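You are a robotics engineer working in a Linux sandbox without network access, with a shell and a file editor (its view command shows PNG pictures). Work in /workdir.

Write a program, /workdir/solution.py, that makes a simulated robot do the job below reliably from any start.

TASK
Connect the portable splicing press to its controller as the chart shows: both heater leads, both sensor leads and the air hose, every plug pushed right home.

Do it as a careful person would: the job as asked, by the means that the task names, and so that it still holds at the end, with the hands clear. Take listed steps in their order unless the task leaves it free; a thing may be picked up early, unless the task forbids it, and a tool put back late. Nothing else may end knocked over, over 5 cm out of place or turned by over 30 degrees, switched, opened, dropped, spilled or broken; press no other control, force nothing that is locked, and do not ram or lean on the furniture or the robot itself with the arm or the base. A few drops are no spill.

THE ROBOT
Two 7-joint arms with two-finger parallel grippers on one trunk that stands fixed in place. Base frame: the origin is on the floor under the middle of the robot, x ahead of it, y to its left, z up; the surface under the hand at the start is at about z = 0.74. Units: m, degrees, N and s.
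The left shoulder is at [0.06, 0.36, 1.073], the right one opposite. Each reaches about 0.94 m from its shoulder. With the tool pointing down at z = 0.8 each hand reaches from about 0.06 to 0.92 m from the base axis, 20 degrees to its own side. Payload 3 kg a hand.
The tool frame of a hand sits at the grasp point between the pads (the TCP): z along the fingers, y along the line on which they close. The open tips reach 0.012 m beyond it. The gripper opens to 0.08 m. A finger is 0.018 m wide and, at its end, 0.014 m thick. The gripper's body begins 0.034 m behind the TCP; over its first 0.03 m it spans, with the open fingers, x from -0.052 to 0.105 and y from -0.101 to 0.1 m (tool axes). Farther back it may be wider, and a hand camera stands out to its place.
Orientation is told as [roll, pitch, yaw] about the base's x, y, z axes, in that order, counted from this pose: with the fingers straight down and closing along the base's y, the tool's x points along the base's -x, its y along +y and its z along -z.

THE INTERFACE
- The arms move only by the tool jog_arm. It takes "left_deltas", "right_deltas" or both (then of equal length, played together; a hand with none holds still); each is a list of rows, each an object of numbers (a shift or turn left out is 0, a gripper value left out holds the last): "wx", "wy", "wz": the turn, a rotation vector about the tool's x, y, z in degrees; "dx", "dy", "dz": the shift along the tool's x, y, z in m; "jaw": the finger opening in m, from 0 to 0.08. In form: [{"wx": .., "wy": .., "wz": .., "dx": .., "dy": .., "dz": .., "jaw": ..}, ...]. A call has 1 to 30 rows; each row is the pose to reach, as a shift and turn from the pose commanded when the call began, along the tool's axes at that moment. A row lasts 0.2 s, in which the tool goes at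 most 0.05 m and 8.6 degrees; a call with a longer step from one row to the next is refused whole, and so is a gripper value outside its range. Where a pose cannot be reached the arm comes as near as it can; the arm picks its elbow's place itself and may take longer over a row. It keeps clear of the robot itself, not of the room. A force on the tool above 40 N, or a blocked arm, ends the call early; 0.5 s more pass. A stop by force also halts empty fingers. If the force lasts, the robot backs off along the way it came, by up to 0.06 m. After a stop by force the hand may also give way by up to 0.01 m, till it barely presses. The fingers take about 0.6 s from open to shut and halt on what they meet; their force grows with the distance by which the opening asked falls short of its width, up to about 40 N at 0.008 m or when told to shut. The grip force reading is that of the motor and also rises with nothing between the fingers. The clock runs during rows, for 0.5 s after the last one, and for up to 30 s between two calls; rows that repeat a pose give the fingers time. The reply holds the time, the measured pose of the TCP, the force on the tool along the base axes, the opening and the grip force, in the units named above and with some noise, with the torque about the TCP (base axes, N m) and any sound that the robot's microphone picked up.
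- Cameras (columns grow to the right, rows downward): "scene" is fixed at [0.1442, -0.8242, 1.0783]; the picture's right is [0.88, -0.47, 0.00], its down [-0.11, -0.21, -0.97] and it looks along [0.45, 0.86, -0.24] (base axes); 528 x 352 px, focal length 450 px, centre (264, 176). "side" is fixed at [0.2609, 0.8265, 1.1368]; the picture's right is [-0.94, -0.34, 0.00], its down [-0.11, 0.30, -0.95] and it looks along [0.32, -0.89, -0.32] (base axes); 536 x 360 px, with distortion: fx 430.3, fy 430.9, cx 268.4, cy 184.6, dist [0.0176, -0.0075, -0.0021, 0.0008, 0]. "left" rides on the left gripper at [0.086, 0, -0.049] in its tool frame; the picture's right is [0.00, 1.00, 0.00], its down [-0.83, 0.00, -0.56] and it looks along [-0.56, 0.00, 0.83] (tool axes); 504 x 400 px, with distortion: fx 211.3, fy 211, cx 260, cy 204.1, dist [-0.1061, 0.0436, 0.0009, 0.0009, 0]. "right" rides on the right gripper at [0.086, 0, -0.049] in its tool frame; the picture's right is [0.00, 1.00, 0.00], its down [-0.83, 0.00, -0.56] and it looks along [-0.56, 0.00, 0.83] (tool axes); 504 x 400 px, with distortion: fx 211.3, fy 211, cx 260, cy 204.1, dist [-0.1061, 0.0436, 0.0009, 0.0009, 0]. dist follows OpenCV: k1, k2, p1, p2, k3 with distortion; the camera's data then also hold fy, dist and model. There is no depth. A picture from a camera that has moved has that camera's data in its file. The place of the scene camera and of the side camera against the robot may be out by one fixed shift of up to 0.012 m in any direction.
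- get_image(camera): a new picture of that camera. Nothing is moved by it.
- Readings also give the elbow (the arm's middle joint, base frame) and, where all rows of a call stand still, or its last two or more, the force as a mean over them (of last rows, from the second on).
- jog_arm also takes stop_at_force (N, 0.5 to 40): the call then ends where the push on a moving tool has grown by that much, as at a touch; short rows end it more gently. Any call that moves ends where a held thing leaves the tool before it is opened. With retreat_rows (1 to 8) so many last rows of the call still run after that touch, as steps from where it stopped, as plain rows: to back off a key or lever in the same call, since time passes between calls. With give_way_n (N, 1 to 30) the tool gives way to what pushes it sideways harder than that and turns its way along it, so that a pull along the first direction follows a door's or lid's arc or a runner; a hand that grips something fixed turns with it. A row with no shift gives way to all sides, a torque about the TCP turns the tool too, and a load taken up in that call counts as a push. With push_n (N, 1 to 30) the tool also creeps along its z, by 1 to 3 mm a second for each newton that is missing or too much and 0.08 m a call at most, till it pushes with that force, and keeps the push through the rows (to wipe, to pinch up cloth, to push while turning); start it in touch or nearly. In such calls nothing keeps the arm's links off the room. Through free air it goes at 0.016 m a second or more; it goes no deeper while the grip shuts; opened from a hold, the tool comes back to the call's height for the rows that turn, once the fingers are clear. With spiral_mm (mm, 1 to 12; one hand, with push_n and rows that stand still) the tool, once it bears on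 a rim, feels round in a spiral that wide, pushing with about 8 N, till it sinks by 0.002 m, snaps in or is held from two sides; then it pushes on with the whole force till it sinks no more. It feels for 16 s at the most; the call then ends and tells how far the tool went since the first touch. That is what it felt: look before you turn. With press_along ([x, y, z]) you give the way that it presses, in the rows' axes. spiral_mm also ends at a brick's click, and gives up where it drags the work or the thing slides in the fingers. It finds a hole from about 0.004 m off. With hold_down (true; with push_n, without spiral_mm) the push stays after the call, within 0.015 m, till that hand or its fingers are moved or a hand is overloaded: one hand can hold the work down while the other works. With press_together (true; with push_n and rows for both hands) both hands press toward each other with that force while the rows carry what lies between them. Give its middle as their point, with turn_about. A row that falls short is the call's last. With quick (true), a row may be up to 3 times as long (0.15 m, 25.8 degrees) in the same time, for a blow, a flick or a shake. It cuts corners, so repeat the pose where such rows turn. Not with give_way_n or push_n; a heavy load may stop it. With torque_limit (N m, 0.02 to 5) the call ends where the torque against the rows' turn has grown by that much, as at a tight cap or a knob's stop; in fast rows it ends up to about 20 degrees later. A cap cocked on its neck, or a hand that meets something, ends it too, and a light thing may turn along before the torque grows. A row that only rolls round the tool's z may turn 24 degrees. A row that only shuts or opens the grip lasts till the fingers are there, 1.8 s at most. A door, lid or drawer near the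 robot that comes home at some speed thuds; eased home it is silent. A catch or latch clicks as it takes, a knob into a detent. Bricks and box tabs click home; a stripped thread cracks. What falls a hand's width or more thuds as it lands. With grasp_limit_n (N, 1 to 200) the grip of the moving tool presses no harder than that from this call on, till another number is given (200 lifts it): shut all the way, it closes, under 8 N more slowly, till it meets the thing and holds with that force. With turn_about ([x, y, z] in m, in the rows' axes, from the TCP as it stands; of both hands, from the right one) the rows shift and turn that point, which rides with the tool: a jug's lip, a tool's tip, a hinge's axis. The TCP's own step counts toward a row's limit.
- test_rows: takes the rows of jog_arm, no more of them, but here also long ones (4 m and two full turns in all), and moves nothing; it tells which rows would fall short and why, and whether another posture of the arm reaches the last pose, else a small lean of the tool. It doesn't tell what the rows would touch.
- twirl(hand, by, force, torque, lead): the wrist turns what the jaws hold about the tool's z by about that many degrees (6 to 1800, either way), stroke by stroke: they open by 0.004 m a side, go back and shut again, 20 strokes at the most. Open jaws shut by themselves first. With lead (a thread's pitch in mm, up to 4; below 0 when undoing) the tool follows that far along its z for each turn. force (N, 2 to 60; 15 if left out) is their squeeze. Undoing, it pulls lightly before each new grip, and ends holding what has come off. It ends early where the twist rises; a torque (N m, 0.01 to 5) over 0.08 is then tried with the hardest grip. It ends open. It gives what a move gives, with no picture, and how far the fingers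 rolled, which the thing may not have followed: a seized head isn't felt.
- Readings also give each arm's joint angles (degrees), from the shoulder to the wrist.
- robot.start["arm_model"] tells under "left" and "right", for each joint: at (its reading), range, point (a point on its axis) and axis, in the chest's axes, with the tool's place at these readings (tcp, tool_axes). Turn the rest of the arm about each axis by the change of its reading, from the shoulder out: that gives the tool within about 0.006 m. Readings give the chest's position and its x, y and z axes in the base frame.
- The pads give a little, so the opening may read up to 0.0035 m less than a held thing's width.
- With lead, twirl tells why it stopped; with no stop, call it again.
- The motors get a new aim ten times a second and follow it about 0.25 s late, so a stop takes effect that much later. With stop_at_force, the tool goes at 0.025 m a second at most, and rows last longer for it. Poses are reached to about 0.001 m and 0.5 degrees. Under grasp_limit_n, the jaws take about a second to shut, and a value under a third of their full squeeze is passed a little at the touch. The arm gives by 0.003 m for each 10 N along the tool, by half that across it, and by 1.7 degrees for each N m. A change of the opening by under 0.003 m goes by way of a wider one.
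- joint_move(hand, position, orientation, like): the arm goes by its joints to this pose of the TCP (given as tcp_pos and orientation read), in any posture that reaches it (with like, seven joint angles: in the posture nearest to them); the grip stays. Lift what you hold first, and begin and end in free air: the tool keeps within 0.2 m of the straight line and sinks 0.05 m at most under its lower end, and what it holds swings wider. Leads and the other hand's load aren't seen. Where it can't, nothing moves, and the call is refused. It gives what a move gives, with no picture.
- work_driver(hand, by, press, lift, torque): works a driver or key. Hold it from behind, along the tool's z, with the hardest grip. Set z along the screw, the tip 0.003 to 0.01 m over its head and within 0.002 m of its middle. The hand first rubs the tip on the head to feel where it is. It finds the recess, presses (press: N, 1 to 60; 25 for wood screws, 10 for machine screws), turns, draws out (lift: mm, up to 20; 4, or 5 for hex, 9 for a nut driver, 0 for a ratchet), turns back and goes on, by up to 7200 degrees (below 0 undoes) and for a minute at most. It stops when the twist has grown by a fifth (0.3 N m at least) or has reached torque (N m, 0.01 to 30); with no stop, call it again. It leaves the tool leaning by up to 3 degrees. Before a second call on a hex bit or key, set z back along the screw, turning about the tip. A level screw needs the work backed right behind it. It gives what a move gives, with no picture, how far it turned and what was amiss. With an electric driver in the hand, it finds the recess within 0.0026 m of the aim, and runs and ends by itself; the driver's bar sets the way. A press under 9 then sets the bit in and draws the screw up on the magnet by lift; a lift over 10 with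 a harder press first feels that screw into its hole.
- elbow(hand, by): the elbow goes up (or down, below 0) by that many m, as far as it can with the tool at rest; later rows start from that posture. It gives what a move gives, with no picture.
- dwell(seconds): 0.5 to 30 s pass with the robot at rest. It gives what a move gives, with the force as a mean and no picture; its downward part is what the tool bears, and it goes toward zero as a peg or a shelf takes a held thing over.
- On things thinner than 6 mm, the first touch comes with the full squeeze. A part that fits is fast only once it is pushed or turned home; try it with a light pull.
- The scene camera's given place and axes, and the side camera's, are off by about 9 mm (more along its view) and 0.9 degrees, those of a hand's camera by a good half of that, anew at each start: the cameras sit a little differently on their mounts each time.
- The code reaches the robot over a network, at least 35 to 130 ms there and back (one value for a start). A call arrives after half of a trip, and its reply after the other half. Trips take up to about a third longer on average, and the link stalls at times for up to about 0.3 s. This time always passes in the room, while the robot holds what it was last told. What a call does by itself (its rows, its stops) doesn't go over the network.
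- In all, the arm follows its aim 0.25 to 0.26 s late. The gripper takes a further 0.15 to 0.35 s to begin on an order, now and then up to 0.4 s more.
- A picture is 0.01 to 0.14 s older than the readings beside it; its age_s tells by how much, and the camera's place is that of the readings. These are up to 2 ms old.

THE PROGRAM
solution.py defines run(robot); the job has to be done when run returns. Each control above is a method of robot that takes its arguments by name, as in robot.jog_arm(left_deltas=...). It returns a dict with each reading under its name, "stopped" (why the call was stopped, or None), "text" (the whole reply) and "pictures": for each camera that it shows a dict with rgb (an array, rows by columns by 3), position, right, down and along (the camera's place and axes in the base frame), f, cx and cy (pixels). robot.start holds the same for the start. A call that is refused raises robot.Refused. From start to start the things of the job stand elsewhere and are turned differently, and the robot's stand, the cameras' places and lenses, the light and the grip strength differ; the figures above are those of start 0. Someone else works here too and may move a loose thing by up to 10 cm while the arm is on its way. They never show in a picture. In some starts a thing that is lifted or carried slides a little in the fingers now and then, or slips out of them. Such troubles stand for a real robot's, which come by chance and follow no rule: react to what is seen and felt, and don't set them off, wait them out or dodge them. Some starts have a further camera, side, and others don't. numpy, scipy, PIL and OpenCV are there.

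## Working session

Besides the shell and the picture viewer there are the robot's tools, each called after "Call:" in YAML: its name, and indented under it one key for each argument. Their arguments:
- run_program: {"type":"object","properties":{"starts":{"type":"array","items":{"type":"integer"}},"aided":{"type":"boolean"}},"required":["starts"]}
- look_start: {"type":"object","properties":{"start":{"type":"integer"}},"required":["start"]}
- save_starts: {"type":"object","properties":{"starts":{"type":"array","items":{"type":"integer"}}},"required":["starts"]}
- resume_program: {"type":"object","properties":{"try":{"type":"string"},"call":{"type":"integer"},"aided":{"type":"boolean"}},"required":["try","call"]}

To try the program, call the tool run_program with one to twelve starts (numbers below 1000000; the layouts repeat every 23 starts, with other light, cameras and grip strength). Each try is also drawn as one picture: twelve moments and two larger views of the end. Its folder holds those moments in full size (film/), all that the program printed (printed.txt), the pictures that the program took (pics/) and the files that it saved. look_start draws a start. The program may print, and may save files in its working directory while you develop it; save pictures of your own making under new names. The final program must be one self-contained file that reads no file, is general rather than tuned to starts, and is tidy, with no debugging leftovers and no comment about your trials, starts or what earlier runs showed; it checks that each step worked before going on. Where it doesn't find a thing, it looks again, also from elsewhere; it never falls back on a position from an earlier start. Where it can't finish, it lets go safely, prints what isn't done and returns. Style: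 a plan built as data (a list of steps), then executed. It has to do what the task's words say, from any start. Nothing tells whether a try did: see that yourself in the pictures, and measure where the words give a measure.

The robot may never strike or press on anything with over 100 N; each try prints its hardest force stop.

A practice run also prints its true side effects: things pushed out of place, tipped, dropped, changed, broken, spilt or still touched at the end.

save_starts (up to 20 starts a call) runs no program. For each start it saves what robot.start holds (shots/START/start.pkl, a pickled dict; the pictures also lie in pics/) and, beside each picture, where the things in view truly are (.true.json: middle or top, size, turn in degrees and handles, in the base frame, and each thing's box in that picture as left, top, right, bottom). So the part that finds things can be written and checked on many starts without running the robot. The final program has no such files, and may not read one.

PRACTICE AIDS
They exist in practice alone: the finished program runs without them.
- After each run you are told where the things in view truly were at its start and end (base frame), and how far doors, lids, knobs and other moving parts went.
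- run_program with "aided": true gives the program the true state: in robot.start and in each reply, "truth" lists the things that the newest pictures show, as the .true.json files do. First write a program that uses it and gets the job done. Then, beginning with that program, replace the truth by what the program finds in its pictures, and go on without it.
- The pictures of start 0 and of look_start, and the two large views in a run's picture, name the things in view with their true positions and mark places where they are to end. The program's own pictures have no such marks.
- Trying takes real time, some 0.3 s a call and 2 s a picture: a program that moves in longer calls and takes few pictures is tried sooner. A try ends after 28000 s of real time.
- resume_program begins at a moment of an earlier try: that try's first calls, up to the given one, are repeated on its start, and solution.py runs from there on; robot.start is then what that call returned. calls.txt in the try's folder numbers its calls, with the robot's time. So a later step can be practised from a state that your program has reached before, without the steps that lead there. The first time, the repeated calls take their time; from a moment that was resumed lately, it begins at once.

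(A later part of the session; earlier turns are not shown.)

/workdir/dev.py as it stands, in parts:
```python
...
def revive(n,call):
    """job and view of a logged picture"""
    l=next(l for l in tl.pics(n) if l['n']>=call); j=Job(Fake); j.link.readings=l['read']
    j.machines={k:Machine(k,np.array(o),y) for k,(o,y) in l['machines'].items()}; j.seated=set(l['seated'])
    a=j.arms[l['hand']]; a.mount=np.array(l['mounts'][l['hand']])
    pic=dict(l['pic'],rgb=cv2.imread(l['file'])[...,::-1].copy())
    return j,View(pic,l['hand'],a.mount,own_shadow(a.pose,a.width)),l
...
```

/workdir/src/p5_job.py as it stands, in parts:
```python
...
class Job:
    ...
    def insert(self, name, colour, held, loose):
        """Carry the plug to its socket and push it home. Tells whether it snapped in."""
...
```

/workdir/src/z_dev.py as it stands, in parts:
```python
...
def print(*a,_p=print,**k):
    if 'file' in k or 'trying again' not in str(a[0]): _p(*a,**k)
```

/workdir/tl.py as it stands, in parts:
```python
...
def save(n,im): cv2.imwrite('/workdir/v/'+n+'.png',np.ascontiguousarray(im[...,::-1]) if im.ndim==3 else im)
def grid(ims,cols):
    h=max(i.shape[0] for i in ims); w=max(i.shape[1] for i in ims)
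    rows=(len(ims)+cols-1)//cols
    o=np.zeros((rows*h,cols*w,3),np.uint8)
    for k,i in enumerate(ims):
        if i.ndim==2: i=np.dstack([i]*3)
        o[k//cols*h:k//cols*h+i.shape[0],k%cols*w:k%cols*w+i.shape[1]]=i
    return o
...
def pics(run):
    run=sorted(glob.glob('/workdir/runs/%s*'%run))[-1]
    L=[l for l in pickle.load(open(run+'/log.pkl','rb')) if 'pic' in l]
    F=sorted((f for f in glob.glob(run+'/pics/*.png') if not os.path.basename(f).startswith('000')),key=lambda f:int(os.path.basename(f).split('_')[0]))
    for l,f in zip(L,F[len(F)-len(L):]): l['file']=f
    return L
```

```bash
cd /workdir; cat src/p3_arm.py src/p4_plan.py
```

```text
# ---------------------------------------------------------------- the hand's shape

LEVEL = np.diag([-1.0, 1.0, -1.0])
CAMERA = Pose(np.array([0.086, 0, -0.049]), axes([-0.5624, 0, 0.8269], [0, 1, 0]))
OPEN = 0.08
EASY_POSTURE = (0, 10, 0, 120, 0, 55, 0)


def outline(low, high, step=0.012):
    """Points along the edges of a box."""
    lines = [np.linspace(a, b, int(np.ceil((b - a) / step)) + 1) for a, b in zip(low, high)]
    points = np.stack(np.meshgrid(*lines), axis=-1).reshape(-1, 3)
    return points[(np.isclose(points, low) | np.isclose(points, high)).sum(axis=1) >= 2]


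HAND_BODY = np.array([((-0.020, -0.101, -0.060), (0.020, 0.101, -0.034)),
                      ((-0.026, -0.103, -0.088), (0.026, 0.103, -0.060)),
                      ((-0.032, -0.104, -0.100), (0.032, 0.104, -0.088)),
                      ((-0.052, -0.020, -0.080), (-0.020, 0.020, -0.044)),
                      ((0.075, -0.014, -0.070), (0.100, 0.014, -0.044)),
                      ((-0.050, -0.050, -0.220), (0.050, 0.050, -0.110))])
FINGER = np.array([((-0.009, 0, -0.022), (0.009, 0.014, 0.012)), ((-0.011, 0.008, -0.034), (0.011, 0.026, -0.022))])


@lru_cache(maxsize=None)
def hand_shape(jaw_mm):
    """The hand as boxes in the tool frame, and points along their edges."""
    finger = FINGER + [0, jaw_mm / 2000, 0]
    boxes = np.vstack([HAND_BODY, finger, np.sort(finger * [1, -1, 1], axis=1)])
    return boxes, np.vstack([outline(low, high) for low, high in boxes])


def own_shadow(pose, jaw):
    """Boxes round the parts of the hand that its own camera sees."""
    boxes = [Box(pose, (-0.02, -0.2, -0.06), (0.03, 0.2, -0.029))]
    for side in (1, -1):
        for inner, outer, back, front in ((-0.004, 0.017, -0.014, 0.015), (0.003, 0.032, -0.04, -0.002)):
            low, high = sorted(side * (jaw / 2 + np.array([inner, outer])))
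            boxes.append(Box(pose, (-0.012, low, back), (0.012, high, front)))
    return boxes


def tool_frame(facing, lean):
    """Tool axes from above, with the camera looking along facing and the fingers leaning that way."""
    return turn(UP * facing) @ turn([0, -lean, 0]) @ LEVEL


def camera_at(eye, facing=0.0, lean=0.0):
    frame = tool_frame(facing, lean)
    return Pose(eye - frame @ CAMERA.position, frame)


def viewpoint(target, azimuth, elevation, reach, roll=0.0):
    """Tool pose that puts the target in the middle of the hand camera's picture."""
    along = heading(azimuth) * np.cos(np.radians(elevation)) - UP * np.sin(np.radians(elevation))
    frame = axes(along, np.cross(UP, heading(azimuth))) @ turn([0, 0, roll]) @ CAMERA.frame.T
    return Pose(target - reach * along - frame @ CAMERA.position, frame)


# ---------------------------------------------------------------- the robot

class Trouble(Exception):
    """Something did not turn out as planned."""


class OutOfReach(Trouble):
    """The arm fell short of its goal."""


class Link:
    """The robot's controls, its latest readings and everything it has heard."""

    def __init__(self, robot):
        self.robot, self.readings, self.sounds = robot, robot.start, []

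    def call(self, control, **arguments):
        try:
            reply = getattr(self.robot, control)(**arguments)
        except self.robot.Refused as refusal:
            raise Trouble(f"{control} was refused: {refusal}")
        if "left_tcp_pos" in reply:
            self.readings = reply
        for line in re.findall(r"heard: (.*)", reply["text"]):
            self.sounds += re.findall(r"[a-z]+", line)
        return reply


class Arm:
    def __init__(self, link, hand):
        self.link, self.hand, self.mount = link, hand, np.zeros(6)
        self.outward = 1 if hand == "left" else -1

    def reading(self, name):
        return np.array(self.link.readings[f"{self.hand}_{name}"], float)

    @property
    def pose(self):
        return Pose(self.reading("tcp_pos"),
                    Rotation.from_euler("xyz", self.reading("orientation"), degrees=True).as_matrix() @ LEVEL)

    @property
    def width(self):
        return float(self.reading("gripper_width"))

    def rows(self, poses, jaw=None):
        here, grip = self.pose, {} if jaw is None else {"jaw": float(jaw)}
        moves = [np.r_[here.local(pose.position), turn_of(here.frame.T @ pose.frame)] for pose in poses]
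        return [dict(zip(("dx", "dy", "dz", "wx", "wy", "wz"), move.tolist()), **grip) for move in moves]

    def jog(self, rows, **options):
        """Play the rows; the answer tells why they were stopped, if they were."""
        return self.link.call("jog_arm", **{f"{self.hand}_deltas": rows}, **options)["stopped"]

    def reaches(self, *waypoints):
        reply = self.link.call("test_rows", **{f"{self.hand}_deltas": self.rows(waypoints)})
        return "every row is in reach" in reply["text"]

    def play(self, poses, jaw, step, rest, **options):
        """Go through closely spaced poses, as many to a row as step allows."""
        last, picked = self.pose, []
        for pose, following in zip(poses, poses[1:] + [None]):
            if following is None or len(last.steps_to(following, step, 8)) > 1:
                picked += last.steps_to(pose, 0.048, 8.3)
                last = pose
        picked += picked[-1:] * rest
        for first in range(0, len(picked), 30):
            stopped = self.jog(self.rows(picked[first:first + 30], jaw), **options)
            if stopped:
                return stopped
        return None

    def follow(self, *waypoints, jaw=None, step=0.04, rest=0, **options):
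        poses = [self.pose]
        for waypoint in waypoints:
            poses += poses[-1].steps_to(waypoint, step, 8)
        return self.play(poses[1:], jaw, step, rest, **options)

    def settle(self, pose, within=0.0005):
        for _ in range(3):
            if distance(self.pose.position, pose.position) > within:
                self.follow(pose, rest=1)

    def unwind(self, pose):
        """Come to this pose, high in free air, with the joints far from their ends."""
        twist = abs(self.reading("joint angles") - EASY_POSTURE)[[0, 2, 4]].max()
        if twist > 40 or distance(self.pose.position, pose.position) > 0.01:
            orientation = Rotation.from_matrix(pose.frame @ LEVEL).as_euler("xyz", degrees=True)
            if self.link.call("joint_move", hand=self.hand, position=pose.position.tolist(),
                              orientation=orientation.tolist(), like=list(EASY_POSTURE))["stopped"]:
                raise Trouble("the arm met something as it changed its posture")

    def set_jaw(self, jaw):
        self.jog([{"jaw": float(jaw)}] * 2)

    def look(self):
        picture = self.link.call("get_image", camera=self.hand)["pictures"][self.hand]
        return View(picture, self.hand, self.mount, own_shadow(self.pose, self.width))


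# ---------------------------------------------------------------- planning

ROOMY = 0.02


class Space:
    """The machines and plugs that a hand has to keep clear of."""

    def __init__(self, machines, plugs, stub=0.0):
        self.bench = float(np.mean([machine.origin[2] for machine in machines] or [BENCH_Z]))
        self.machines, self.plugs = machines, plugs
        self.boxes = [box for machine in machines for box in machine.boxes()]
        balls = [np.c_[box.corners(), np.zeros(8)] for box in self.boxes]
        for plug in plugs:
            lead = plug.lead
            balls.append(np.c_[plug.at(np.linspace(-0.5, 0.5, 4) * (lead.barrel - lead.radius)), np.full(4, lead.radius)])
            balls.append(np.c_[[plug.tip, *np.linspace(plug.tail, plug.tail - stub * plug.axis, 4)], np.full(5, 0.005)])
        self.balls = np.vstack([(0, 0, 0, 0), *balls])

    def including(self, plugs):
        return Space(self.machines, self.plugs + plugs)

    def clearance(self, pose, jaw, held=None):
        boxes, points = hand_shape(int(round(jaw * 1000)))
        if held is not None:
            points = np.vstack([points, held.world(outline((-0.01, -0.01, -0.01), (0.01, 0.01, PIN)))])
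        points = pose.world(points)
        near = box_gaps(pose.local(self.balls[:, :3])[:, None], boxes[:, 0], boxes[:, 1]).min(axis=1) - self.balls[:, 3]
        return float(min([near.min()] + [box.gap(points).min() for box in self.boxes]))

    def headroom(self, pose, jaw):
        """Height of the hand's lowest point over the bench."""
        return float(pose.world(hand_shape(int(round(jaw * 1000)))[1])[:, 2].min() - self.bench)

    def route(self, start, goal, jaw, held=None, floor=0.0):
        """The quickest clear way, as a list of (pose, whether it is tight there), at least as high as floor."""
        ends = [start, goal]
        least = min([ROOMY / 2] + [self.clearance(pose, jaw, held) - 0.001 for pose in ends])
        lowest = min([0.03] + [self.headroom(pose, jaw) - 0.002 for pose in ends])
        ways = [ends] if floor <= min(pose.position[2] for pose in ends) else []
        level = max(start.position[2], goal.position[2], floor)
        for rise, *backs in product((0, 0.04, 0.08, 0.13, 0.19), (0, 0.06, 0.12), (0, 0.06, 0.12)):
            ways.append([start, *(end.raised_to(level + rise).shifted([-back, 0, 0]) for end, back in zip(ends, backs)), goal])
        ways = [[step for a, b in zip(way, way[1:]) for step in a.steps_to(b, 0.015, 7.5)] for way in ways]
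        best, best_cost = None, np.inf
        for steps in sorted(ways, key=len):
            cost, tight = len(steps), []
            for pose in steps:
                gap = self.clearance(pose, jaw, held)
                tight.append(gap < ROOMY)
                cost += np.inf if gap < least or self.headroom(pose, jaw) < lowest else 8 * tight[-1]
                if cost >= best_cost:
                    break
            else:
                best, best_cost = list(zip(steps, tight)), cost
        if best is None:
            raise Trouble("there is no clear way for the hand")
        return best


@dataclass
class Grip:
    """A way to take hold of a lead; aligned is how its plug lies once the fingers have shut."""
    pose: Pose
    jaw: float
    facing: float
    aligned: Plug
    radius: float
    firm: bool
    cost: float


def grip_on(plug, point, axis, radius, facing, lean, margin, bench):
    """The grip round a point of a lead that runs along axis there."""
    frame, skew = tool_frame(facing, lean), wrapped(facing - bearing(axis), 180)
    slant, tilt = np.radians(min(abs(skew), 80)), np.radians(lean)
    rise = max(bench + 0.0008 + 0.012 * np.cos(tilt) + 0.009 * abs(np.sin(tilt)) - point[2], 0.004)
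    position = point + rise * (UP - np.tan(tilt) * heading(facing))
    jaw = min(OPEN, 2 * (radius / np.cos(slant) + 0.014 * np.tan(slant)) + margin)
    way = turn(UP * skew) @ axis
    aligned = Plug(plug.colour, point + way * ((plug.middle - point) @ axis), way)
    strain = max(abs(wrapped(facing)) - 95, 0) / 30
    return Grip(Pose(position, frame), jaw, facing, aligned, radius, False,
                (skew / 40) ** 2 + strain + 0.3 * (margin < 0.01))


def clutter(grip, top, others):
    """How much of the ground between and under the fingers other leads take up."""
    pad = grip.pose.world([0, 0, 0.008])
    ground = plane_grid(np.r_[pad[:2], top.corner[2]], heading(grip.facing), heading(grip.facing + 90),
                        12, int((grip.jaw + 0.03) / 0.002), 0.002)
    return float(top.read(others, ground).sum() * 0.002 ** 2 / (0.024 * 0.007))


def ranked(grips, space, top, others, tried):
    """Those grips for which there is room, the best first."""
    usable = []
    for grip in grips:
        gap = min(space.clearance(grip.pose.shifted(UP * rise), grip.jaw) for rise in (0, 0.03))
        if gap > 0.004:
            again = sum(distance(grip.pose.position, other.pose.position) < 0.008
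                        and abs(wrapped(grip.facing - other.facing)) < 12 for other in tried)
            cost = grip.cost + max(0.015 - gap, 0) * 60 + 2 * again + (3 * clutter(grip, top, others) if top else 0)
            usable.append(replace(grip, cost=cost))
    return sorted(usable, key=lambda grip: grip.cost)


def firm_grips(plug, machine, lean, bench, skews=(0, -10, 10, -20, 20, -30, 30)):
    """Grips with which this plug can go into the machine."""
    lean += np.sign(lean) * min(np.degrees(np.arcsin(plug.axis[2])), 0)
    if machine.name == "press":
        point, facing = plug.at(plug.lead.barrel / 2 - 0.0085 - 0.44 * plug.lead.barrel), bearing(plug.axis)
    else:
        point, facing = plug.at(plug.lead.barrel / 2 - 0.016), bearing(-plug.axis)
    return [replace(grip_on(plug, point, plug.axis, plug.lead.radius, facing + skew, lean, margin, bench), firm=True)
            for skew in skews for margin in (0.013, 0.008)]


def loose_grips(plug, top):
    """Grips on the barrel or on the cord that are good enough to move the plug elsewhere."""
    lead, cord = plug.lead, top.cord_from(plug, 0.25)
    places = [(plug.middle, plug.axis, lead.radius, 90, 2.0)] if plug.seen else []
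    for k in range(2, len(cord) - 1, 2):
        point = np.r_[cord[k, :2], top.bench + lead.cord_radius]
        places.append((point, unit(cord[k - 1] - cord[k + 1]), lead.cord_radius, 50, 3 + 0.15 * k))
    grips = []
    for (point, axis, radius, most, cost), facing, lean in product(places, range(-90, 121, 15), (0, 30, -30)):
        if abs(wrapped(facing - bearing(axis), 180)) <= most:
            grip = grip_on(plug, point, axis, radius, facing, lean, 0.011, top.bench)
            grips.append(replace(grip, cost=cost + 0.8 * grip.cost + abs(lean) / 100))
    return grips


def seatings(space, machine, colour, held):
    """Tool poses that have the held plug home in its socket, with their clearances; the best first."""
    found = []
    for roll in range(-45, 46, 5):
        pose, jaw = machine.home(colour, roll).carrying(held), 2 * CHART[colour].radius + 0.008
        gap = min(space.clearance(pose.shifted(-back * machine.inward), jaw) for back in (0, 0.02, 0.04))
        found.append((pose, min(gap, space.headroom(pose, jaw)), roll))
    return [(pose, gap) for pose, gap, roll in sorted(found, key=lambda f: abs(f[2]) * 1e-4 - min(f[1], 0.012))]


def lean_for(space, machine, colour):
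    """The fingers' lean with which the hand has most room at this socket."""
    def room(lean):
        plug = Plug(colour, UP * (space.bench + CHART[colour].radius), heading(0))
        grip = firm_grips(plug, machine, lean, space.bench)[0]
        return min(seatings(space, machine, colour, grip.pose.sees(grip.aligned.pose))[0][1], 0.008)

    return 30 if machine.name == "press" else max((-39, -35, -31, -27), key=room)


def resting_places(top, plug, machine, anchor):
    """Free places on the bench where this plug could lie, the best first; anchor is where its other end is fast.
    A good place neither drags the cord along, nor bows it, nor lays it across others."""
    outward, found = OUTWARD[machine.name], []
    free = distance_from(top.others(plug) | ~top.seen, top.pitch)
    inland = distance_from(~top.top, top.pitch)
    cord = top.cord_from(plug, 0.2)
    root = cord[-1] - heading(90 * outward) * (0.2 - 0.01 * len(cord))
    foreign = [mask for colour, mask in top.masks.items() if colour != plug.colour]
    front = min(low[0] for low, _ in BLOCKS[machine.name])
    for depth, side, slew in product(np.arange(0.04, 0.23, 0.01), np.arange(-0.06, 0.31, 0.02), (0, 15, 30)):
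        middle = machine.pose.world([front - depth, side * outward, plug.lead.radius])
        laid = Plug(plug.colour, middle, heading(machine.yaw + 90 * outward - slew))
        line = laid.at(np.linspace(-0.035, 0.025, 7))
        room = top.read(free, line).min()
        if room < 0.012 or top.read(inland, line).min() < 0.06 or (anchor is not None and distance(anchor, middle) > CORD - 0.08):
            continue
        crossed = sum(top.read(mask, np.linspace(laid.tail, root, 100)[:70]).sum() > 1 for mask in foreign)
        pull = distance(middle, root) - distance(plug.middle, root)
        strain = max(-pull, 0) * 20 + max(pull, 0) * (12 if anchor is None else -3)
        bend = abs(wrapped(bearing(laid.axis) - bearing(middle - root)))
        found.append((8 * distance(middle, plug.middle) + strain + 80 * max(0.033 - room, 0) + 0.5 * crossed + bend / 150, laid))
    return [laid for _, laid in sorted(found, key=lambda f: f[0])]
```

```bash
cd /workdir; cat src/z_dev.py mk.py dev.py sh.py ts.py tr.sh tf.sh ed.py; ls runs | tail -30
```

```text
import pickle, time, traceback
RESUME=%RESUME%
ONLY=%ONLY%
LOG=[]; TR=open('trace.txt','w'); N=[RESUME['n'] if RESUME else 0]; JOB=[None]; TAG=['']
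def note(*a):
    print('%4d %6.1f'%(N[0],JOB[0].link.readings['time']),*a,file=TR,flush=True)
def r3(v,k=3): return np.round(np.asarray(v,float),k).tolist()
def state():
    j=JOB[0]
    return dict(n=N[0],machines={k:(m.origin.tolist(),float(m.yaw)) for k,m in j.machines.items()},mounts={h:a.mount.tolist() for h,a in j.arms.items()},seated=sorted(j.seated),parked=sorted(j.parked))
_call=Link.call
def call(self,control,**k):
    t0=self.readings['time']; q0='hand' in k and r3(self.readings[k['hand']+'_joint angles'],0); N[0]+=1; r=_call(self,control,**k)
    if control=='get_image':
        p=r['pictures'][k['camera']]
        LOG.append(dict(state(),tag=TAG[0],hand=k['camera'],pic={a:b for a,b in p.items() if a!='rgb'},read={a:b for a,b in self.readings.items() if a not in('pictures','text','truth')},truth=r.get('truth')))
    if control=='joint_move': note('   joints:',k['hand'],q0,'->',r3(r[k['hand']+'_joint angles'],0),'%.1fs'%(r['time']-t0))
    if control=='test_rows' and 'every row is in reach' not in r['text']: note('   test:',r['text'][:150].replace('\n',' '))
    if r.get('stopped') or 'heard' in r['text']:
        h='left' if 'left_deltas' in k else 'right'
        note('   stop:',str(r.get('stopped'))[:110],re.findall('heard: (.*)',r['text']),r[h+'_tcp_pos'],r[h+'_ft_force'])
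    return r
Link.call=call
def wrap(cls,name,before=None,after=None):
    f=getattr(cls,name)
    def g(self,*a,**k):
        if before: before(self,*a,**k)
        try: r=f(self,*a,**k)
        except Trouble as t:
            if not getattr(t,'told',0): note('  TROUBLE',name,t); t.told=1
            raise
        if after: after(self,r,*a,**k)
        return r
    g.__name__=name; setattr(cls,name,g)
def pl(p): return '%s %s %.0f'%(p.colour,r3(p.middle[:2]),bearing(p.axis))+' UNSEEN'*(not p.seen)+(' PITCH %.0f z%.0f'%(np.degrees(np.arcsin(p.axis[2])),(p.middle[2]-0.74-p.lead.radius)*1e3) if abs(p.axis[2])>1e-6 else '')
def gr(g,p): return 'firm' *g.firm+' r%.1f face %.0f skew %.0f lean %.0f jaw %.0f cost %.1f'%(g.radius*1e3,g.facing,wrapped(g.facing-bearing(p.axis),180),np.degrees(np.arcsin(g.pose.frame[:,2]@heading(g.facing))),g.jaw*1e3,g.cost)
def tag(t): TAG[0]=t
wrap(Job,'look_down',lambda s,name,*a:tag('over'))
wrap(Job,'inspect',lambda s,name,*a:tag('inspect'),lambda s,r,name:note('  seated',len(s.seated)))
wrap(Job,'caught_lead',None,lambda s,r,name:r and note('  caught',name,r))
wrap(Job,'tip_back',None,lambda s,r,a:(note('  tipped',r3(a.reading('ft_force'),0),r3(a.pose.position-r.position)),tag('tip'),[x.look() for x in s.arms.values()]))
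def kt0(s,v,name): CUR2['m']=s.machines[name]
def kt(s,r,v,name):
    a,b=CUR2['m'],s.machines[name]
    if a is not b: note('  MOVED',name,r3((b.origin-a.origin)*1e3,1),'%.1f'%(b.yaw-a.yaw))
CUR2={}
wrap(Job,'keep_track',kt0,kt)
wrap(Job,'close_look',lambda s,arm,p,*a:tag('close '+p.colour))
wrap(Job,'choose_grip',None,lambda s,g,arm,top,p,*a:note('  grip',pl(p),gr(g,p),[(t['tilt'],round((t['centre'][2]-.74-p.lead.radius)*1e3)) for t in LOG[-1]['truth'] or [] if 'plug' in t['name'] and t['name'].startswith(p.colour) and distance(t['centre'],p.middle)<0.03]))
wrap(Job,'pick',None,lambda s,r,name,*a:note('  picked firm=%s w %.1f'%(r[0].firm,s.arms[HAND_FOR[name]].width*1e3),r3(r[1].position*1e3,1)))
wrap(Job,'lay_down',None,lambda s,r,name,*a:note('  laid',r3(s.arms[HAND_FOR[name]].pose.position[:2]),'face %.0f'%bearing(-s.arms[HAND_FOR[name]].pose.frame[:,0])))
def ins(s,r,name,c,held,*_):
    a=s.arms[HAND_FOR[name]]; m=s.machines[name]; d=a.pose.world(held.position)-m.socket(c)
    note('  insert',r,'off(mm) lat/up/in',r3([d@v*1e3 for v in(*m.face_axes(),m.inward)],1),'w %.1f'%(a.width*1e3),'q',r3(a.reading('joint angles'),0))
CUR={}
def probe(s,name,c,held,what):
    a=s.arms[HAND_FOR[name]]; tag(what+' '+c); a.look(); l=LOG[-1]; l['held']=(held.position,held.frame); lead=CHART[c]
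    T=[t for t in l['truth'] or [] if t['name'].startswith(c) and 'plug' in t['name']]
    if not T: return
    t=min(T,key=lambda t:distance(t['centre'],a.pose.position)); d=held.local(a.pose.local(t['centre']))*1e3+[0,0,lead.barrel*500-1.5]
    note('   %s up/lat/fwd'%what,r3(d,0),'tilt',t['tilt'])
def ins0(s,name,c,held,*_): CUR.update(name=name,c=c,held=held); probe(s,name,c,held,'lifted')
wrap(Job,'insert',ins0,ins)
wrap(Job,'push',lambda s,arm,m,sp:sp>1 and probe(s,*CUR.values(),'mouth'),lambda s,r,*a:r or probe(s,*CUR.values(),'jam'))
for _n in('travel','find_plug','let_go'): wrap(Job,_n)
def run(robot):
    job=JOB[0]=Job(robot); plan=PLAN; t0=time.time(); bad=[]
    if RESUME:
        job.machines={k:Machine(k,np.array(o),y) for k,(o,y) in RESUME['machines'].items()}; job.seated=set(RESUME['seated']); job.parked=set(RESUME['parked'])
        for h,m in RESUME['mounts'].items(): job.arms[h].mount=np.array(m)
    try:
        for k,(step,*a) in enumerate(PLAN):
            if (RESUME and k<RESUME['step']) or (ONLY and k>=ONLY): continue
            if step.__name__=='connect' and tuple(a) in job.seated: continue
            note('STEP',k,step.__name__,*[x for x in a if isinstance(x,str)]); LOG.append(dict(state(),step=k))
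            try: getattr(job,step.__name__)(*a)
            except Trouble as t: note('FAILED',t); print('FAILED',k,t); bad.append(k)
            if bad: break
    except Exception: print(traceback.format_exc()[-900:])
    finally:
        note('END'); print('seated',len(job.seated),'pops',job.link.sounds.count('pop'),'real %.0f'%(time.time()-t0))
        pickle.dump(LOG,open('log.pkl','wb'))
def print(*a,_p=print,**k):
    if 'file' in k or 'trying again' not in str(a[0]): _p(*a,**k)
"""mk.py [final] [only=N] [resume=RUN:STEP]"""
import sys,glob,pickle
src=''.join(open(f).read() for f in sorted(glob.glob('/workdir/src/p[0-9]_*.py')))
o=dict(a.split('=') for a in sys.argv[1:] if '=' in a); res=None
if 'resume' in o:
    r,k=o['resume'].split(':'); L=pickle.load(open(sorted(glob.glob('/workdir/runs/%s*'%r))[-1]+'/log.pkl','rb'))
    res=[l for l in L if l.get('step')==int(k)][0]; print('resume at call',res['n'])
if 'final' not in sys.argv:
    src+=open('/workdir/src/z_dev.py').read().replace('%RESUME%',repr(res)).replace('%ONLY%',o.get('only','0'))
    if 'extra' in o: src+=open('/workdir/src/'+o['extra']).read()
open('/workdir/solution.py','w').write(src); compile(src,'s','exec')
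import glob,pickle,time,os,sys
for _f in sorted(glob.glob('/workdir/src/p[0-9]_*.py')): exec(compile(open(_f).read(),_f,'exec'))
import tl
np.set_printoptions(precision=4,suppress=True,linewidth=200)
ALL=pickle.load(open('/workdir/truth_all.pkl','rb'))
def rundir(n): return sorted(glob.glob('/workdir/runs/%s*'%n))[-1]
def log(n): return pickle.load(open(rundir(n)+'/log.pkl','rb'))
class Fake:
    start={}
def revive(n,call):
    """job and view of a logged picture"""
    l=next(l for l in tl.pics(n) if l['n']>=call); j=Job(Fake); j.link.readings=l['read']
    j.machines={k:Machine(k,np.array(o),y) for k,(o,y) in l['machines'].items()}; j.seated=set(l['seated'])
    a=j.arms[l['hand']]; a.mount=np.array(l['mounts'][l['hand']])
    pic=dict(l['pic'],rgb=cv2.imread(l['file'])[...,::-1].copy())
    return j,View(pic,l['hand'],a.mount,own_shadow(a.pose,a.width)),l
COL=dict(red=(255,0,0),black=(0,0,0),blue=(0,0,255),green=(0,200,0),yellow=(255,255,0))
def draw(t,plugs=(),lines=()):
    im=np.full(t.seen.shape+(3,),120,np.uint8); im[t.top]=170; im[t.seen&t.top]=230; im[t.dark]=70
    for c,m in t.masks.items(): im[m]=COL[c]
    for p in plugs:
        cv2.polylines(im,[t.silhouette(p).round().astype(np.int32)],True,(255,0,255)); cv2.line(im,*[tuple(t.cells(q).round().astype(int).tolist()) for q in(p.middle,p.at(0.035))],(255,0,255))
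    for l in lines: cv2.polylines(im,[t.cells(l).round().astype(np.int32)],False,(0,255,255))
    return np.ascontiguousarray(im.transpose(1,0,2)[::-1,::-1])
def true_plugs(l,colour):
    out=[]
    for t in l.get('truth') or []:
        if t['name'].startswith(colour) and 'plug' in t['name']: out.append(t)
    return out
"""sh.py RUN [call...]  : shows the hand pictures nearest after these calls"""
import sys
from tl import *
ims=[]
for a in sys.argv[1:]:
    if '_' in a: L=pics(a); continue
    l=next(l for l in L if l['n']>=int(a)); im=cv2.imread(l['file'])[::-1,::-1,::-1].copy()[30:]
    cv2.putText(im,'%d %s %s'%(l['n'],l['hand'][0],l['tag']),(5,im.shape[0]-8),0,0.6,(255,0,255),2); ims.append(im)
save('a',grid(ims,4 if len(ims)>6 else 3 if len(ims)>4 else 2))
"""ts.py RUN : one line per step"""
import sys,glob,re
for d in sorted(glob.glob('/workdir/runs/%s*'%sys.argv[1])):
    out=[]
    for l in open(d+'/trace.txt'):
        w=l.split(); k=w[2]
        if k=='STEP' and w[4]=='connect': out.append('|%s:%s%s'%(w[0],w[5][0].upper(),dict(black='k').get(w[6],w[6][0])))
        elif k=='caught': out.append('HOOK')
        elif k=='grip': out.append(('F' if ' firm ' in l else 'L' if re.search(r' r(7|8|10)\.0',l) else 'C')+dict(black='k').get(w[3],w[3][0])+'?'*('UNSEEN' in l))
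        elif k=='insert' and w[3]=='False': out.append('x')
        elif k=='TROUBLE': out.append('!'+('short' if 'fell short' in l else 'room' if 'no room' in l else 'lost' if 'not where' in l else 'miss' if 'missed' in l else 'down' if 'get down' in l else 'met' if 'met some' in l else w[3]))
        elif k=='MOVED': out.append('MOVED')
        elif k=='FAILED': out.append('FAILED')
        elif k=='stop:' and 'pop' in l: out.append('POP')
        elif k=='stop:' and '40 N' in l: out.append('40N@'+w[0])
    s=' '.join(out); s=re.sub(r'\|(\d+):(.)(.) F\3(?= \||$)',r'\2\3',s); s=re.sub(r'( \S+)\1{2,}',r'\1*',s)
    print(d.split('_start')[1],s[:int(sys.argv[2]) if len(sys.argv)>2 else 420])
#!/bin/bash
# tr.sh RUN [from_call] [to_call]
d=$(ls -d /workdir/runs/$1* | tail -1)
awk -v a=${2:-0} -v b=${3:-99999} '$1>=a && $1<=b' $d/trace.txt | grep -v -e 'test:' -e 'joints:' | grep -v "stop:.*\['snap'\]" | sed -E 's/ q \[.*//; s/stop: stopped in row [0-9]+ \([a-z]+ hand\): /stop: /; s/it sank and bears[^[]*/SANK /; s/the force on the tool changed[^[]*/touch /; s/off\(mm\) lat\/up\/in//; s/^ +//; s/ +/ /g; s/, /,/g' | cut -d' ' -f1,3- | cut -c1-150
#!/bin/bash
d=$(ls -d /workdir/runs/$1* | tail -1)
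awk -v a=${2:-0} -v b=${3:-99999} '$1>=a && $1<=b' $d/trace.txt | sed -E 's/stop: stopped in row [0-9]+ \([a-z]+ hand\): /stop: /; s/the force on the tool changed[^[]*/touch /; s/^ +//; s/ +/ /g; s/, /,/g; s/\.0,/,/g; s/hand would fall short://' | cut -c1-${4:-130}
def sub(p,*pairs):
    p='/workdir/src/'+p; s=open(p).read()
    for a,b in zip(pairs[::2],pairs[1::2]):
        assert s.count(a)==1,(s.count(a),a); s=s.replace(a,b)
    open(p,'w').write(s)
def between(p,a,b,new):
    p='/workdir/src/'+p; s=open(p).read(); i=s.index(a); j=s.index(b,i) if b else len(s); open(p,'w').write(s[:i]+new+s[j:])
010_start41
010_start43
011_start10
011_start24
011_start28
011_start30
012_start10
012_start23
012_start25
012_start28
012_start30
012_start36
013_start49
013_start61
013_start62
014_start49
014_start61
014_start62
015_start23
015_start24
015_start25
015_start28
015_start32
015_start35
015_start41
015_start42
015_start45
015_start49
015_start61
015_start62
```

```bash
cd /workdir; python ts.py 015 700; ls runs/015_start23 runs/015_start23/film | head -50; cat tl.py
```

```text
23 Py Pg Pk |109:Pb Lb Fb |159:Pr Lr Fr |210:Cr !short Cb !down Cb Fr |279:Ck Lk !miss Lk !miss Lk !miss Lk !miss Lk !miss Lk !miss Lk !miss Fk !miss !short Fk !miss Fk !miss FAILED
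24 |28:Py Fy Fy 40N@66 Pg Pk |135:Pb Fb !down Lb Fb Pr Cr Ck |283:Cb Lb Fb Cg Cy
25 |28:Py Cy !lost Cy Fy Pg Pk |210:Pb Lb Fb |261:Pr Lr Fr |314:Cr Lb !miss Cb Fr Ck Cb Cg |465:Cy Ly Fy
28 |28:Py Fy 40N@43 Pg |84:Pk Lb Fk Pb Pr Cr |213:Ck Fk x Fk |275:Cb Lb Fb Cg Cy
32 Py |56:Pg Fg Fg Pk |134:Pb Lb Fb Pr Cr |235:Ck Lb Fk Cb Cg |340:Cy !lost !lost !room* FAILED
35 |26:Py Lb Fy Pg Pk Pb |155:Pr Lr Fr Cr |233:Ck Lk 40N@249 Fk |279:Cb Fb x !short Cb? !miss Fb Cg Cy
41 |28:Py Cy !miss Ly Fy Fy Pg |137:Pk Lb Fk |185:Pb Fb Fb Pr |268:Cr Cr !down Cr !down Cr !down Cr !down Cr !down Cr !down Cr !down Cr !down Fr Ck |452:Cb Lb Fb |499:Cg Cg Fg Cy
42 Py |56:Pg Cg Fg Pk |129:Pb Lb Fb Pr Cr Ck |262:Cb Cy Fb |312:Cg Cy? !miss Fg Cy
45 |30:Py Lb !miss Ly Fy Pg Pk |153:Pb !room* !short !room* FAILED
49 HOOK Lb HOOK Lb Py Pg Pk |182:Pb Cb Fb Pr Cr Ck Cb Cg Cy
61 HOOK Lb |73:Py Lb Fy* !miss Fy Pg |217:Pk !lost* Ck? Fk Pb |393:Pr Lr Fr Cr Ck |502:Cb !room !lost !room !lost !room !lost* FAILED
62 HOOK Lb 40N@57 MOVED HOOK Lb !tip_back HOOK Lb !tip_back HOOK Lb !tip_back |178:Py Lb !met Cy !miss Cy Fy Pg |287:Pk Lb 40N@302 Fk |335:Pb Lb Fb x Fb x Fb x Fb |532:Pr Lr Fr |584:Cr MOVED Cr Fr x Cr Cr Fr |734:Ck !short Fk |765:Cb Lb MOVED !lost Fb !met x !lay_down Fb !met x !lay_down MOVED Fb !met x !lay_down MOVED Fb !met x !lay_down MOVED Lb MOVED Fb !met x MOVED Lb Fb !met x FAILED
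runs/015_start23:
calls.txt
film
film.png
log.pkl
pics
printed.txt
solution.py
trace.txt

runs/015_start23/film:
00_0s.png
01_37s.png
02_60s.png
03_98s.png
04_126s.png
05_178s.png
06_224s.png
07_317s.png
08_399s.png
09_548s.png
10_644s.png
11_733s.png
import pickle, json, numpy as np, cv2, glob, os
def load(s): return pickle.load(open(f'/workdir/shots/{s}/start.pkl','rb'))
def truth(s):
    out={}
    for f in glob.glob(f'/workdir/shots/{s}/pics/*.true.json'):
        for t in json.load(open(f))['things']:
            out[(t['name'],tuple(t['centre']))]=t
    return list(out.values())
def up(im,k): return cv2.resize(im,None,fx=k,fy=k,interpolation=cv2.INTER_CUBIC)
def save(n,im): cv2.imwrite('/workdir/v/'+n+'.png',np.ascontiguousarray(im[...,::-1]) if im.ndim==3 else im)
def grid(ims,cols):
    h=max(i.shape[0] for i in ims); w=max(i.shape[1] for i in ims)
    rows=(len(ims)+cols-1)//cols
    o=np.zeros((rows*h,cols*w,3),np.uint8)
    for k,i in enumerate(ims):
        if i.ndim==2: i=np.dstack([i]*3)
        o[k//cols*h:k//cols*h+i.shape[0],k%cols*w:k%cols*w+i.shape[1]]=i
    return o
class Cam:
    def __init__(s,p):
        s.rgb=p['rgb']; s.o=np.array(p['position'],float)
        from scipy.spatial.transform import Rotation as Rot
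        s.R=Rot.from_matrix(np.column_stack([p['right'],p['down'],p['along']])).as_matrix()
        s.K=np.array([[p['f'],0,p['cx']],[0,p.get('fy',p['f']),p['cy']],[0,0,1.]]); s.d=np.array(p.get('dist',np.zeros(5)),float)
    def proj(s,P):
        c=(np.asarray(P,float)-s.o)@s.R; x=c[...,0]/c[...,2]; y=c[...,1]/c[...,2]; r=x*x+y*y
        k1,k2,p1,p2,k3=s.d; g=1+r*(k1+r*(k2+r*k3))
        return np.stack([s.K[0,0]*(x*g+2*p1*x*y+p2*(r+2*x*x))+s.K[0,2],s.K[1,1]*(y*g+p1*(r+2*y*y)+2*p2*x*y)+s.K[1,2]],-1)
    def ray(s,uv):
        n=cv2.undistortPointsIter(np.asarray(uv,float).reshape(-1,1,2),s.K,s.d,None,None,(3,30,1e-9)).reshape(-1,2)
        v=np.c_[n,np.ones(len(n))]@s.R.T
        return v/np.linalg.norm(v,axis=1,keepdims=True)
    def ortho(s,o,u,v,w,h,res):
        a,b=np.meshgrid((np.arange(w)-(w-1)/2)*res,(np.arange(h)-(h-1)/2)*res)
        m=s.proj(np.array(o)+a[...,None]*np.array(u)+b[...,None]*np.array(v)).astype(np.float32)
        return cv2.remap(s.rgb,m[...,0],m[...,1],cv2.INTER_CUBIC)
def ruler(im,step):
    im=im.copy(); h,w=im.shape[:2]
    for k in range(-100,100):
        x=int(round((w-1)/2+k*step)); y=int(round((h-1)/2+k*step))
        L=20 if k%5==0 else 8
        cv2.line(im,(x,0),(x,L),(255,0,255)); cv2.line(im,(0,y),(L,y),(255,0,255))
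    return im
def pics(run):
    run=sorted(glob.glob('/workdir/runs/%s*'%run))[-1]
    L=[l for l in pickle.load(open(run+'/log.pkl','rb')) if 'pic' in l]
    F=sorted((f for f in glob.glob(run+'/pics/*.png') if not os.path.basename(f).startswith('000')),key=lambda f:int(os.path.basename(f).split('_')[0]))
    for l,f in zip(L,F[len(F)-len(L):]): l['file']=f
    return L
```

View /workdir/start0/pics/000_side.png

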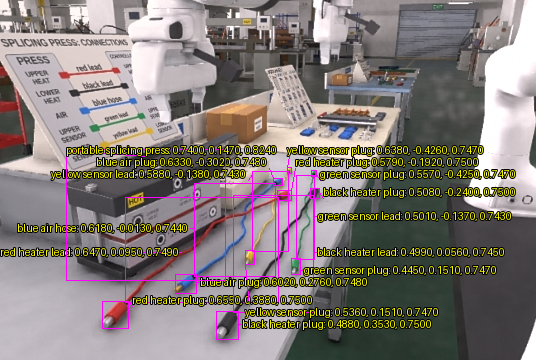

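```bash
cd /workdir; cat > v_lay.py <<'E'
from dev import *
ims=[]
for s in sys.argv[1:]:
    r,c=s.split(':'); j,v,l=revive(r,int(c))
    im=v.rgb[::-1,::-1].copy()[20:]
    cv2.putText(im,s+' '+l['tag'],(5,im.shape[0]-8),0,0.6,(255,0,255),2); ims.append(im)
tl.save('a',tl.grid(ims,3))
E
python - <<'E'
import sys; sys.path.insert(0,'/workdir')
from tl import *
for r in ['015_start23','015_start32','015_start61']:
    print(r,[(l['n'],l['hand'][0]) for l in pics(r) if l['tag']=='over'])
E
```

```text
015_start23 [(25, 'l'), (28, 'r'), (31, 'l'), (59, 'l'), (84, 'l'), (112, 'l'), (136, 'l'), (161, 'l'), (184, 'l'), (215, 'r'), (232, 'r'), (257, 'r'), (282, 'r'), (284, 'r'), (286, 'r'), (288, 'r'), (290, 'r'), (311, 'r'), (313, 'r'), (315, 'r'), (317, 'r'), (319, 'r'), (341, 'r'), (343, 'r'), (360, 'r'), (362, 'r'), (378, 'r'), (380, 'r'), (398, 'r'), (400, 'r'), (417, 'r'), (419, 'r'), (421, 'r'), (423, 'r'), (425, 'r'), (443, 'r'), (445, 'r'), (465, 'r'), (467, 'r'), (469, 'r'), (471, 'r'), (473, 'r'), (498, 'r'), (500, 'r')]
015_start32 [(24, 'l'), (27, 'r'), (31, 'l'), (59, 'l'), (81, 'l'), (109, 'l'), (136, 'l'), (156, 'l'), (184, 'l'), (212, 'r'), (237, 'r'), (262, 'r'), (290, 'r'), (317, 'r'), (342, 'r'), (344, 'r'), (347, 'r'), (360, 'r'), (362, 'r'), (364, 'r'), (377, 'r'), (379, 'r'), (381, 'r'), (391, 'r'), (393, 'r'), (395, 'r'), (408, 'r'), (410, 'r'), (412, 'r'), (425, 'r'), (427, 'r'), (429, 'r'), (439, 'r'), (441, 'r'), (443, 'r'), (456, 'r'), (458, 'r'), (460, 'r'), (470, 'r'), (472, 'r'), (474, 'r'), (487, 'r'), (489, 'r'), (491, 'r')]
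015_start61 [(25, 'l'), (28, 'r'), (30, 'r'), (64, 'r'), (65, 'r'), (67, 'r'), (69, 'r'), (71, 'r'), (73, 'r'), (76, 'l'), (99, 'l'), (122, 'l'), (145, 'l'), (164, 'l'), (192, 'l'), (220, 'l'), (222, 'l'), (224, 'l'), (226, 'l'), (228, 'l'), (238, 'l'), (240, 'l'), (242, 'l'), (244, 'l'), (246, 'l'), (256, 'l'), (258, 'l'), (260, 'l'), (262, 'l'), (264, 'l'), (274, 'l'), (276, 'l'), (278, 'l'), (280, 'l'), (282, 'l'), (292, 'l'), (294, 'l'), (296, 'l'), (298, 'l'), (300, 'l'), (310, 'l'), (312, 'l'), (314, 'l'), (316, 'l'), (318, 'l'), (342, 'l'), (368, 'l'), (396, 'l'), (420, 'l'), (447, 'r'), (477, 'r'), (505, 'r'), (507, 'r'), (509, 'r'), (511, 'r'), (513, 'r'), (526, 'r'), (528, 'r'), (530, 'r'), (552, 'r'), (554, 'r'), (556, 'r'), (558, 'r'), (560, 'r'), (573, 'r'), (575, 'r'), (577, 'r'), (599, 'r'), (601, 'r'), (603, 'r'), (605, 'r'), (607, 'r'), (621, 'r'), (623, 'r'), (625, 'r'), (647, 'r'), (649, 'r'), (651, 'r'), (653, 'r'), (655, 'r'), (681, 'r'), (683, 'r'), (685, 'r'), (707, 'r'), (709, 'r'), (711, 'r'), (733, 'r'), (735, 'r'), (737, 'r'), (739, 'r'), (741, 'r')]
```

```bash
cd /workdir; python v_lay.py 015_start23:28 015_start23:215 015_start23:282 015_start32:212 015_start32:290 015_start32:342 015_start61:447 015_start61:477 015_start61:505
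```

```text
(no output)
```

View /workdir/v/a.png

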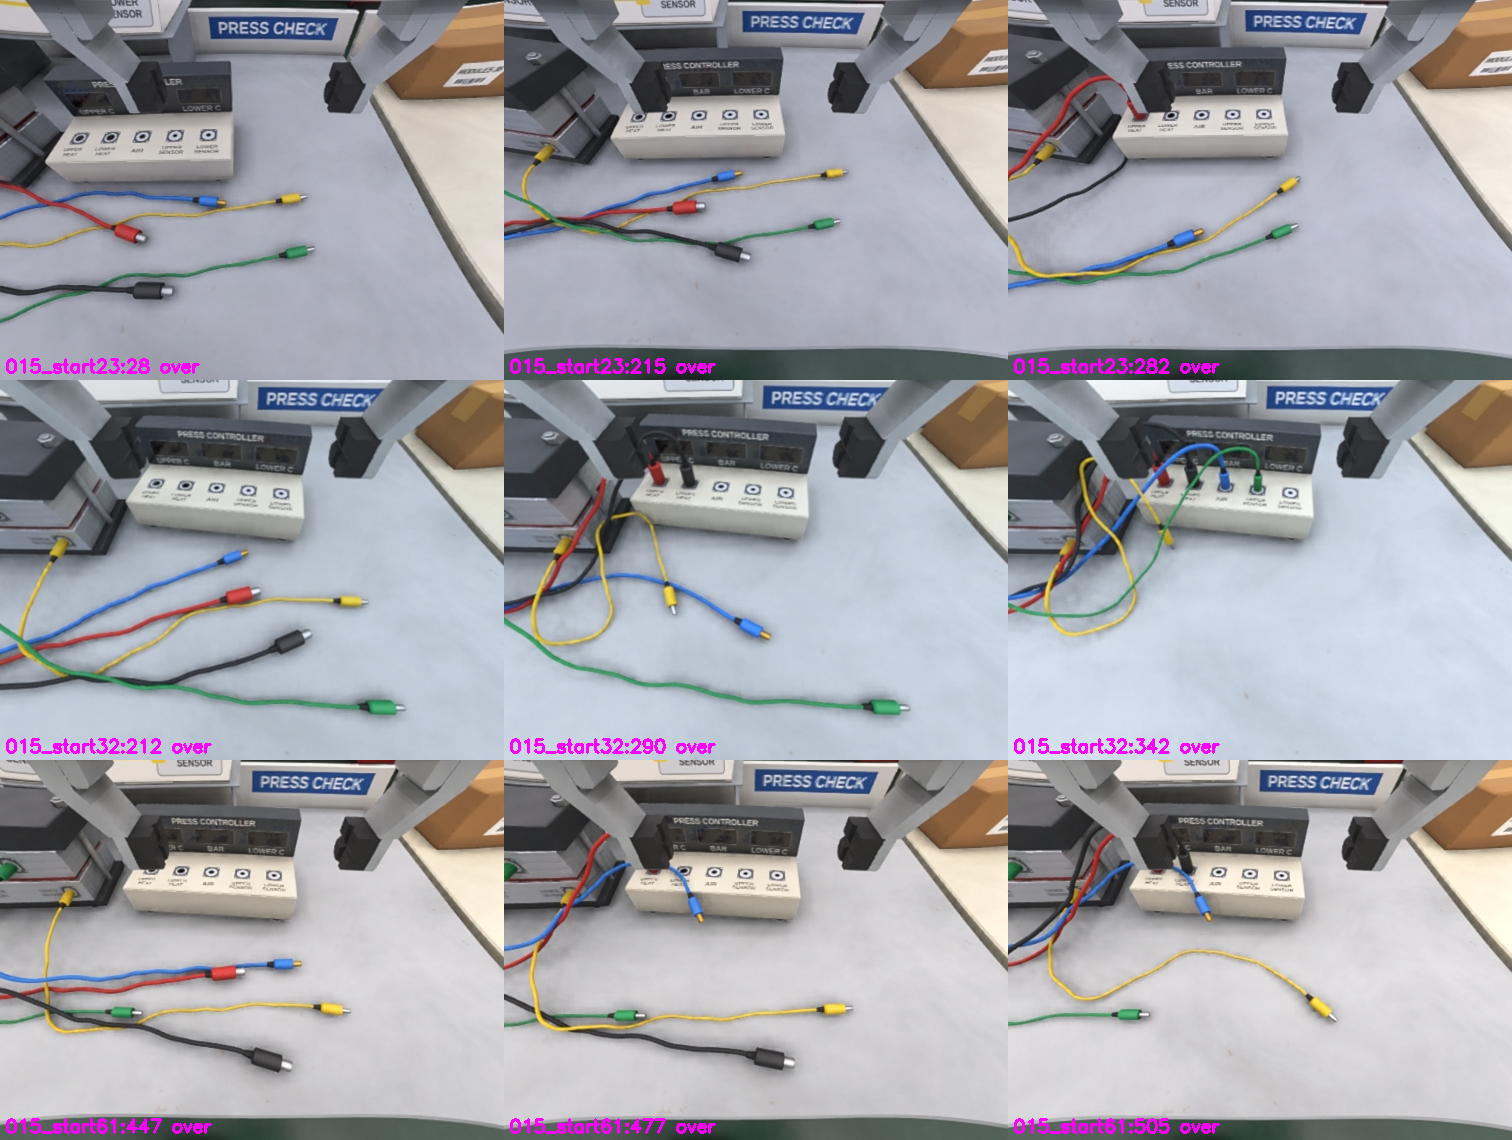

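```bash
cd /workdir; python - <<'E'
import sys; sys.path.insert(0,'/workdir')
from tl import *
for r in ['015_start45']:
    print(r,[(l['n'],l['hand'][0]) for l in pics(r) if l['tag']=='over'][:12])
E
./tr.sh 015_start45 28 175 | cut -c1-130; python v_lay.py 015_start45:33 015_start45:100 015_start45:125 015_start45:155 015_start41:270 015_start42:314
```

```text
015_start45 [(27, 'l'), (30, 'r'), (33, 'l'), (51, 'l'), (75, 'l'), (102, 'l'), (130, 'l'), (155, 'l'), (157, 'l'), (159, 'l'), (169, 'l'), (171, 'l')]
30 STEP 4 connect press yellow
40 grip blue [0.728,0.18] 97 r8.0 face -15 skew 68 lean 30 jaw 80 cost 4.6 [(90,0)]
47 TROUBLE pick the fingers missed the blue plug
58 grip yellow [0.719,0.305] 83 r7.0 face -90 skew 7 lean 30 jaw 28 cost 2.8 [(90,0)]
66 picked firm=False w 12.8 [11.3,0.6,3.9]
73 laid [0.636,0.262] face -91
82 grip yellow [0.632,0.266] 108 firm r7.0 face 98 skew -10 lean 30 jaw 32 cost 0.4 [(90,0)]
89 picked firm=True w 12.4 [-17.1,1.2,22.0]
90 lifted up/lat/fwd [0.0,1.0,1.0] tilt 90
97 mouth up/lat/fwd [-0.0,2.0,0.0] tilt 90
98 insert True [0.7,-0.2,0.7] w 12.4
100 STEP 5 connect press green
109 grip green [0.539,0.221] 94 firm r7.0 face 94 skew 0 lean 30 jaw 27 cost 0.0 [(90,0)]
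116 picked firm=True w 12.6 [-18.1,0.6,21.6]
117 lifted up/lat/fwd [-0.0,1.0,1.0] tilt 90
124 mouth up/lat/fwd [0.0,1.0,0.0] tilt 90
125 insert True [0.0,-0.5,1.3] w 12.6
127 STEP 6 connect press black
137 grip black [0.597,0.305] 90 firm r10.0 face 90 skew 0 lean 30 jaw 33 cost 0.0 [(90,0)]
142 picked firm=True w 18.7 [-19.8,1.7,17.7]
143 lifted up/lat/fwd [1.0,2.0,-1.0] tilt 90
150 mouth up/lat/fwd [1.0,1.0,-0.0] tilt 90
151 insert True [0.8,-0.3,1.2] w 18.7
153 STEP 7 connect press blue
165 TROUBLE choose_grip there is no room to grip the blue plug
```

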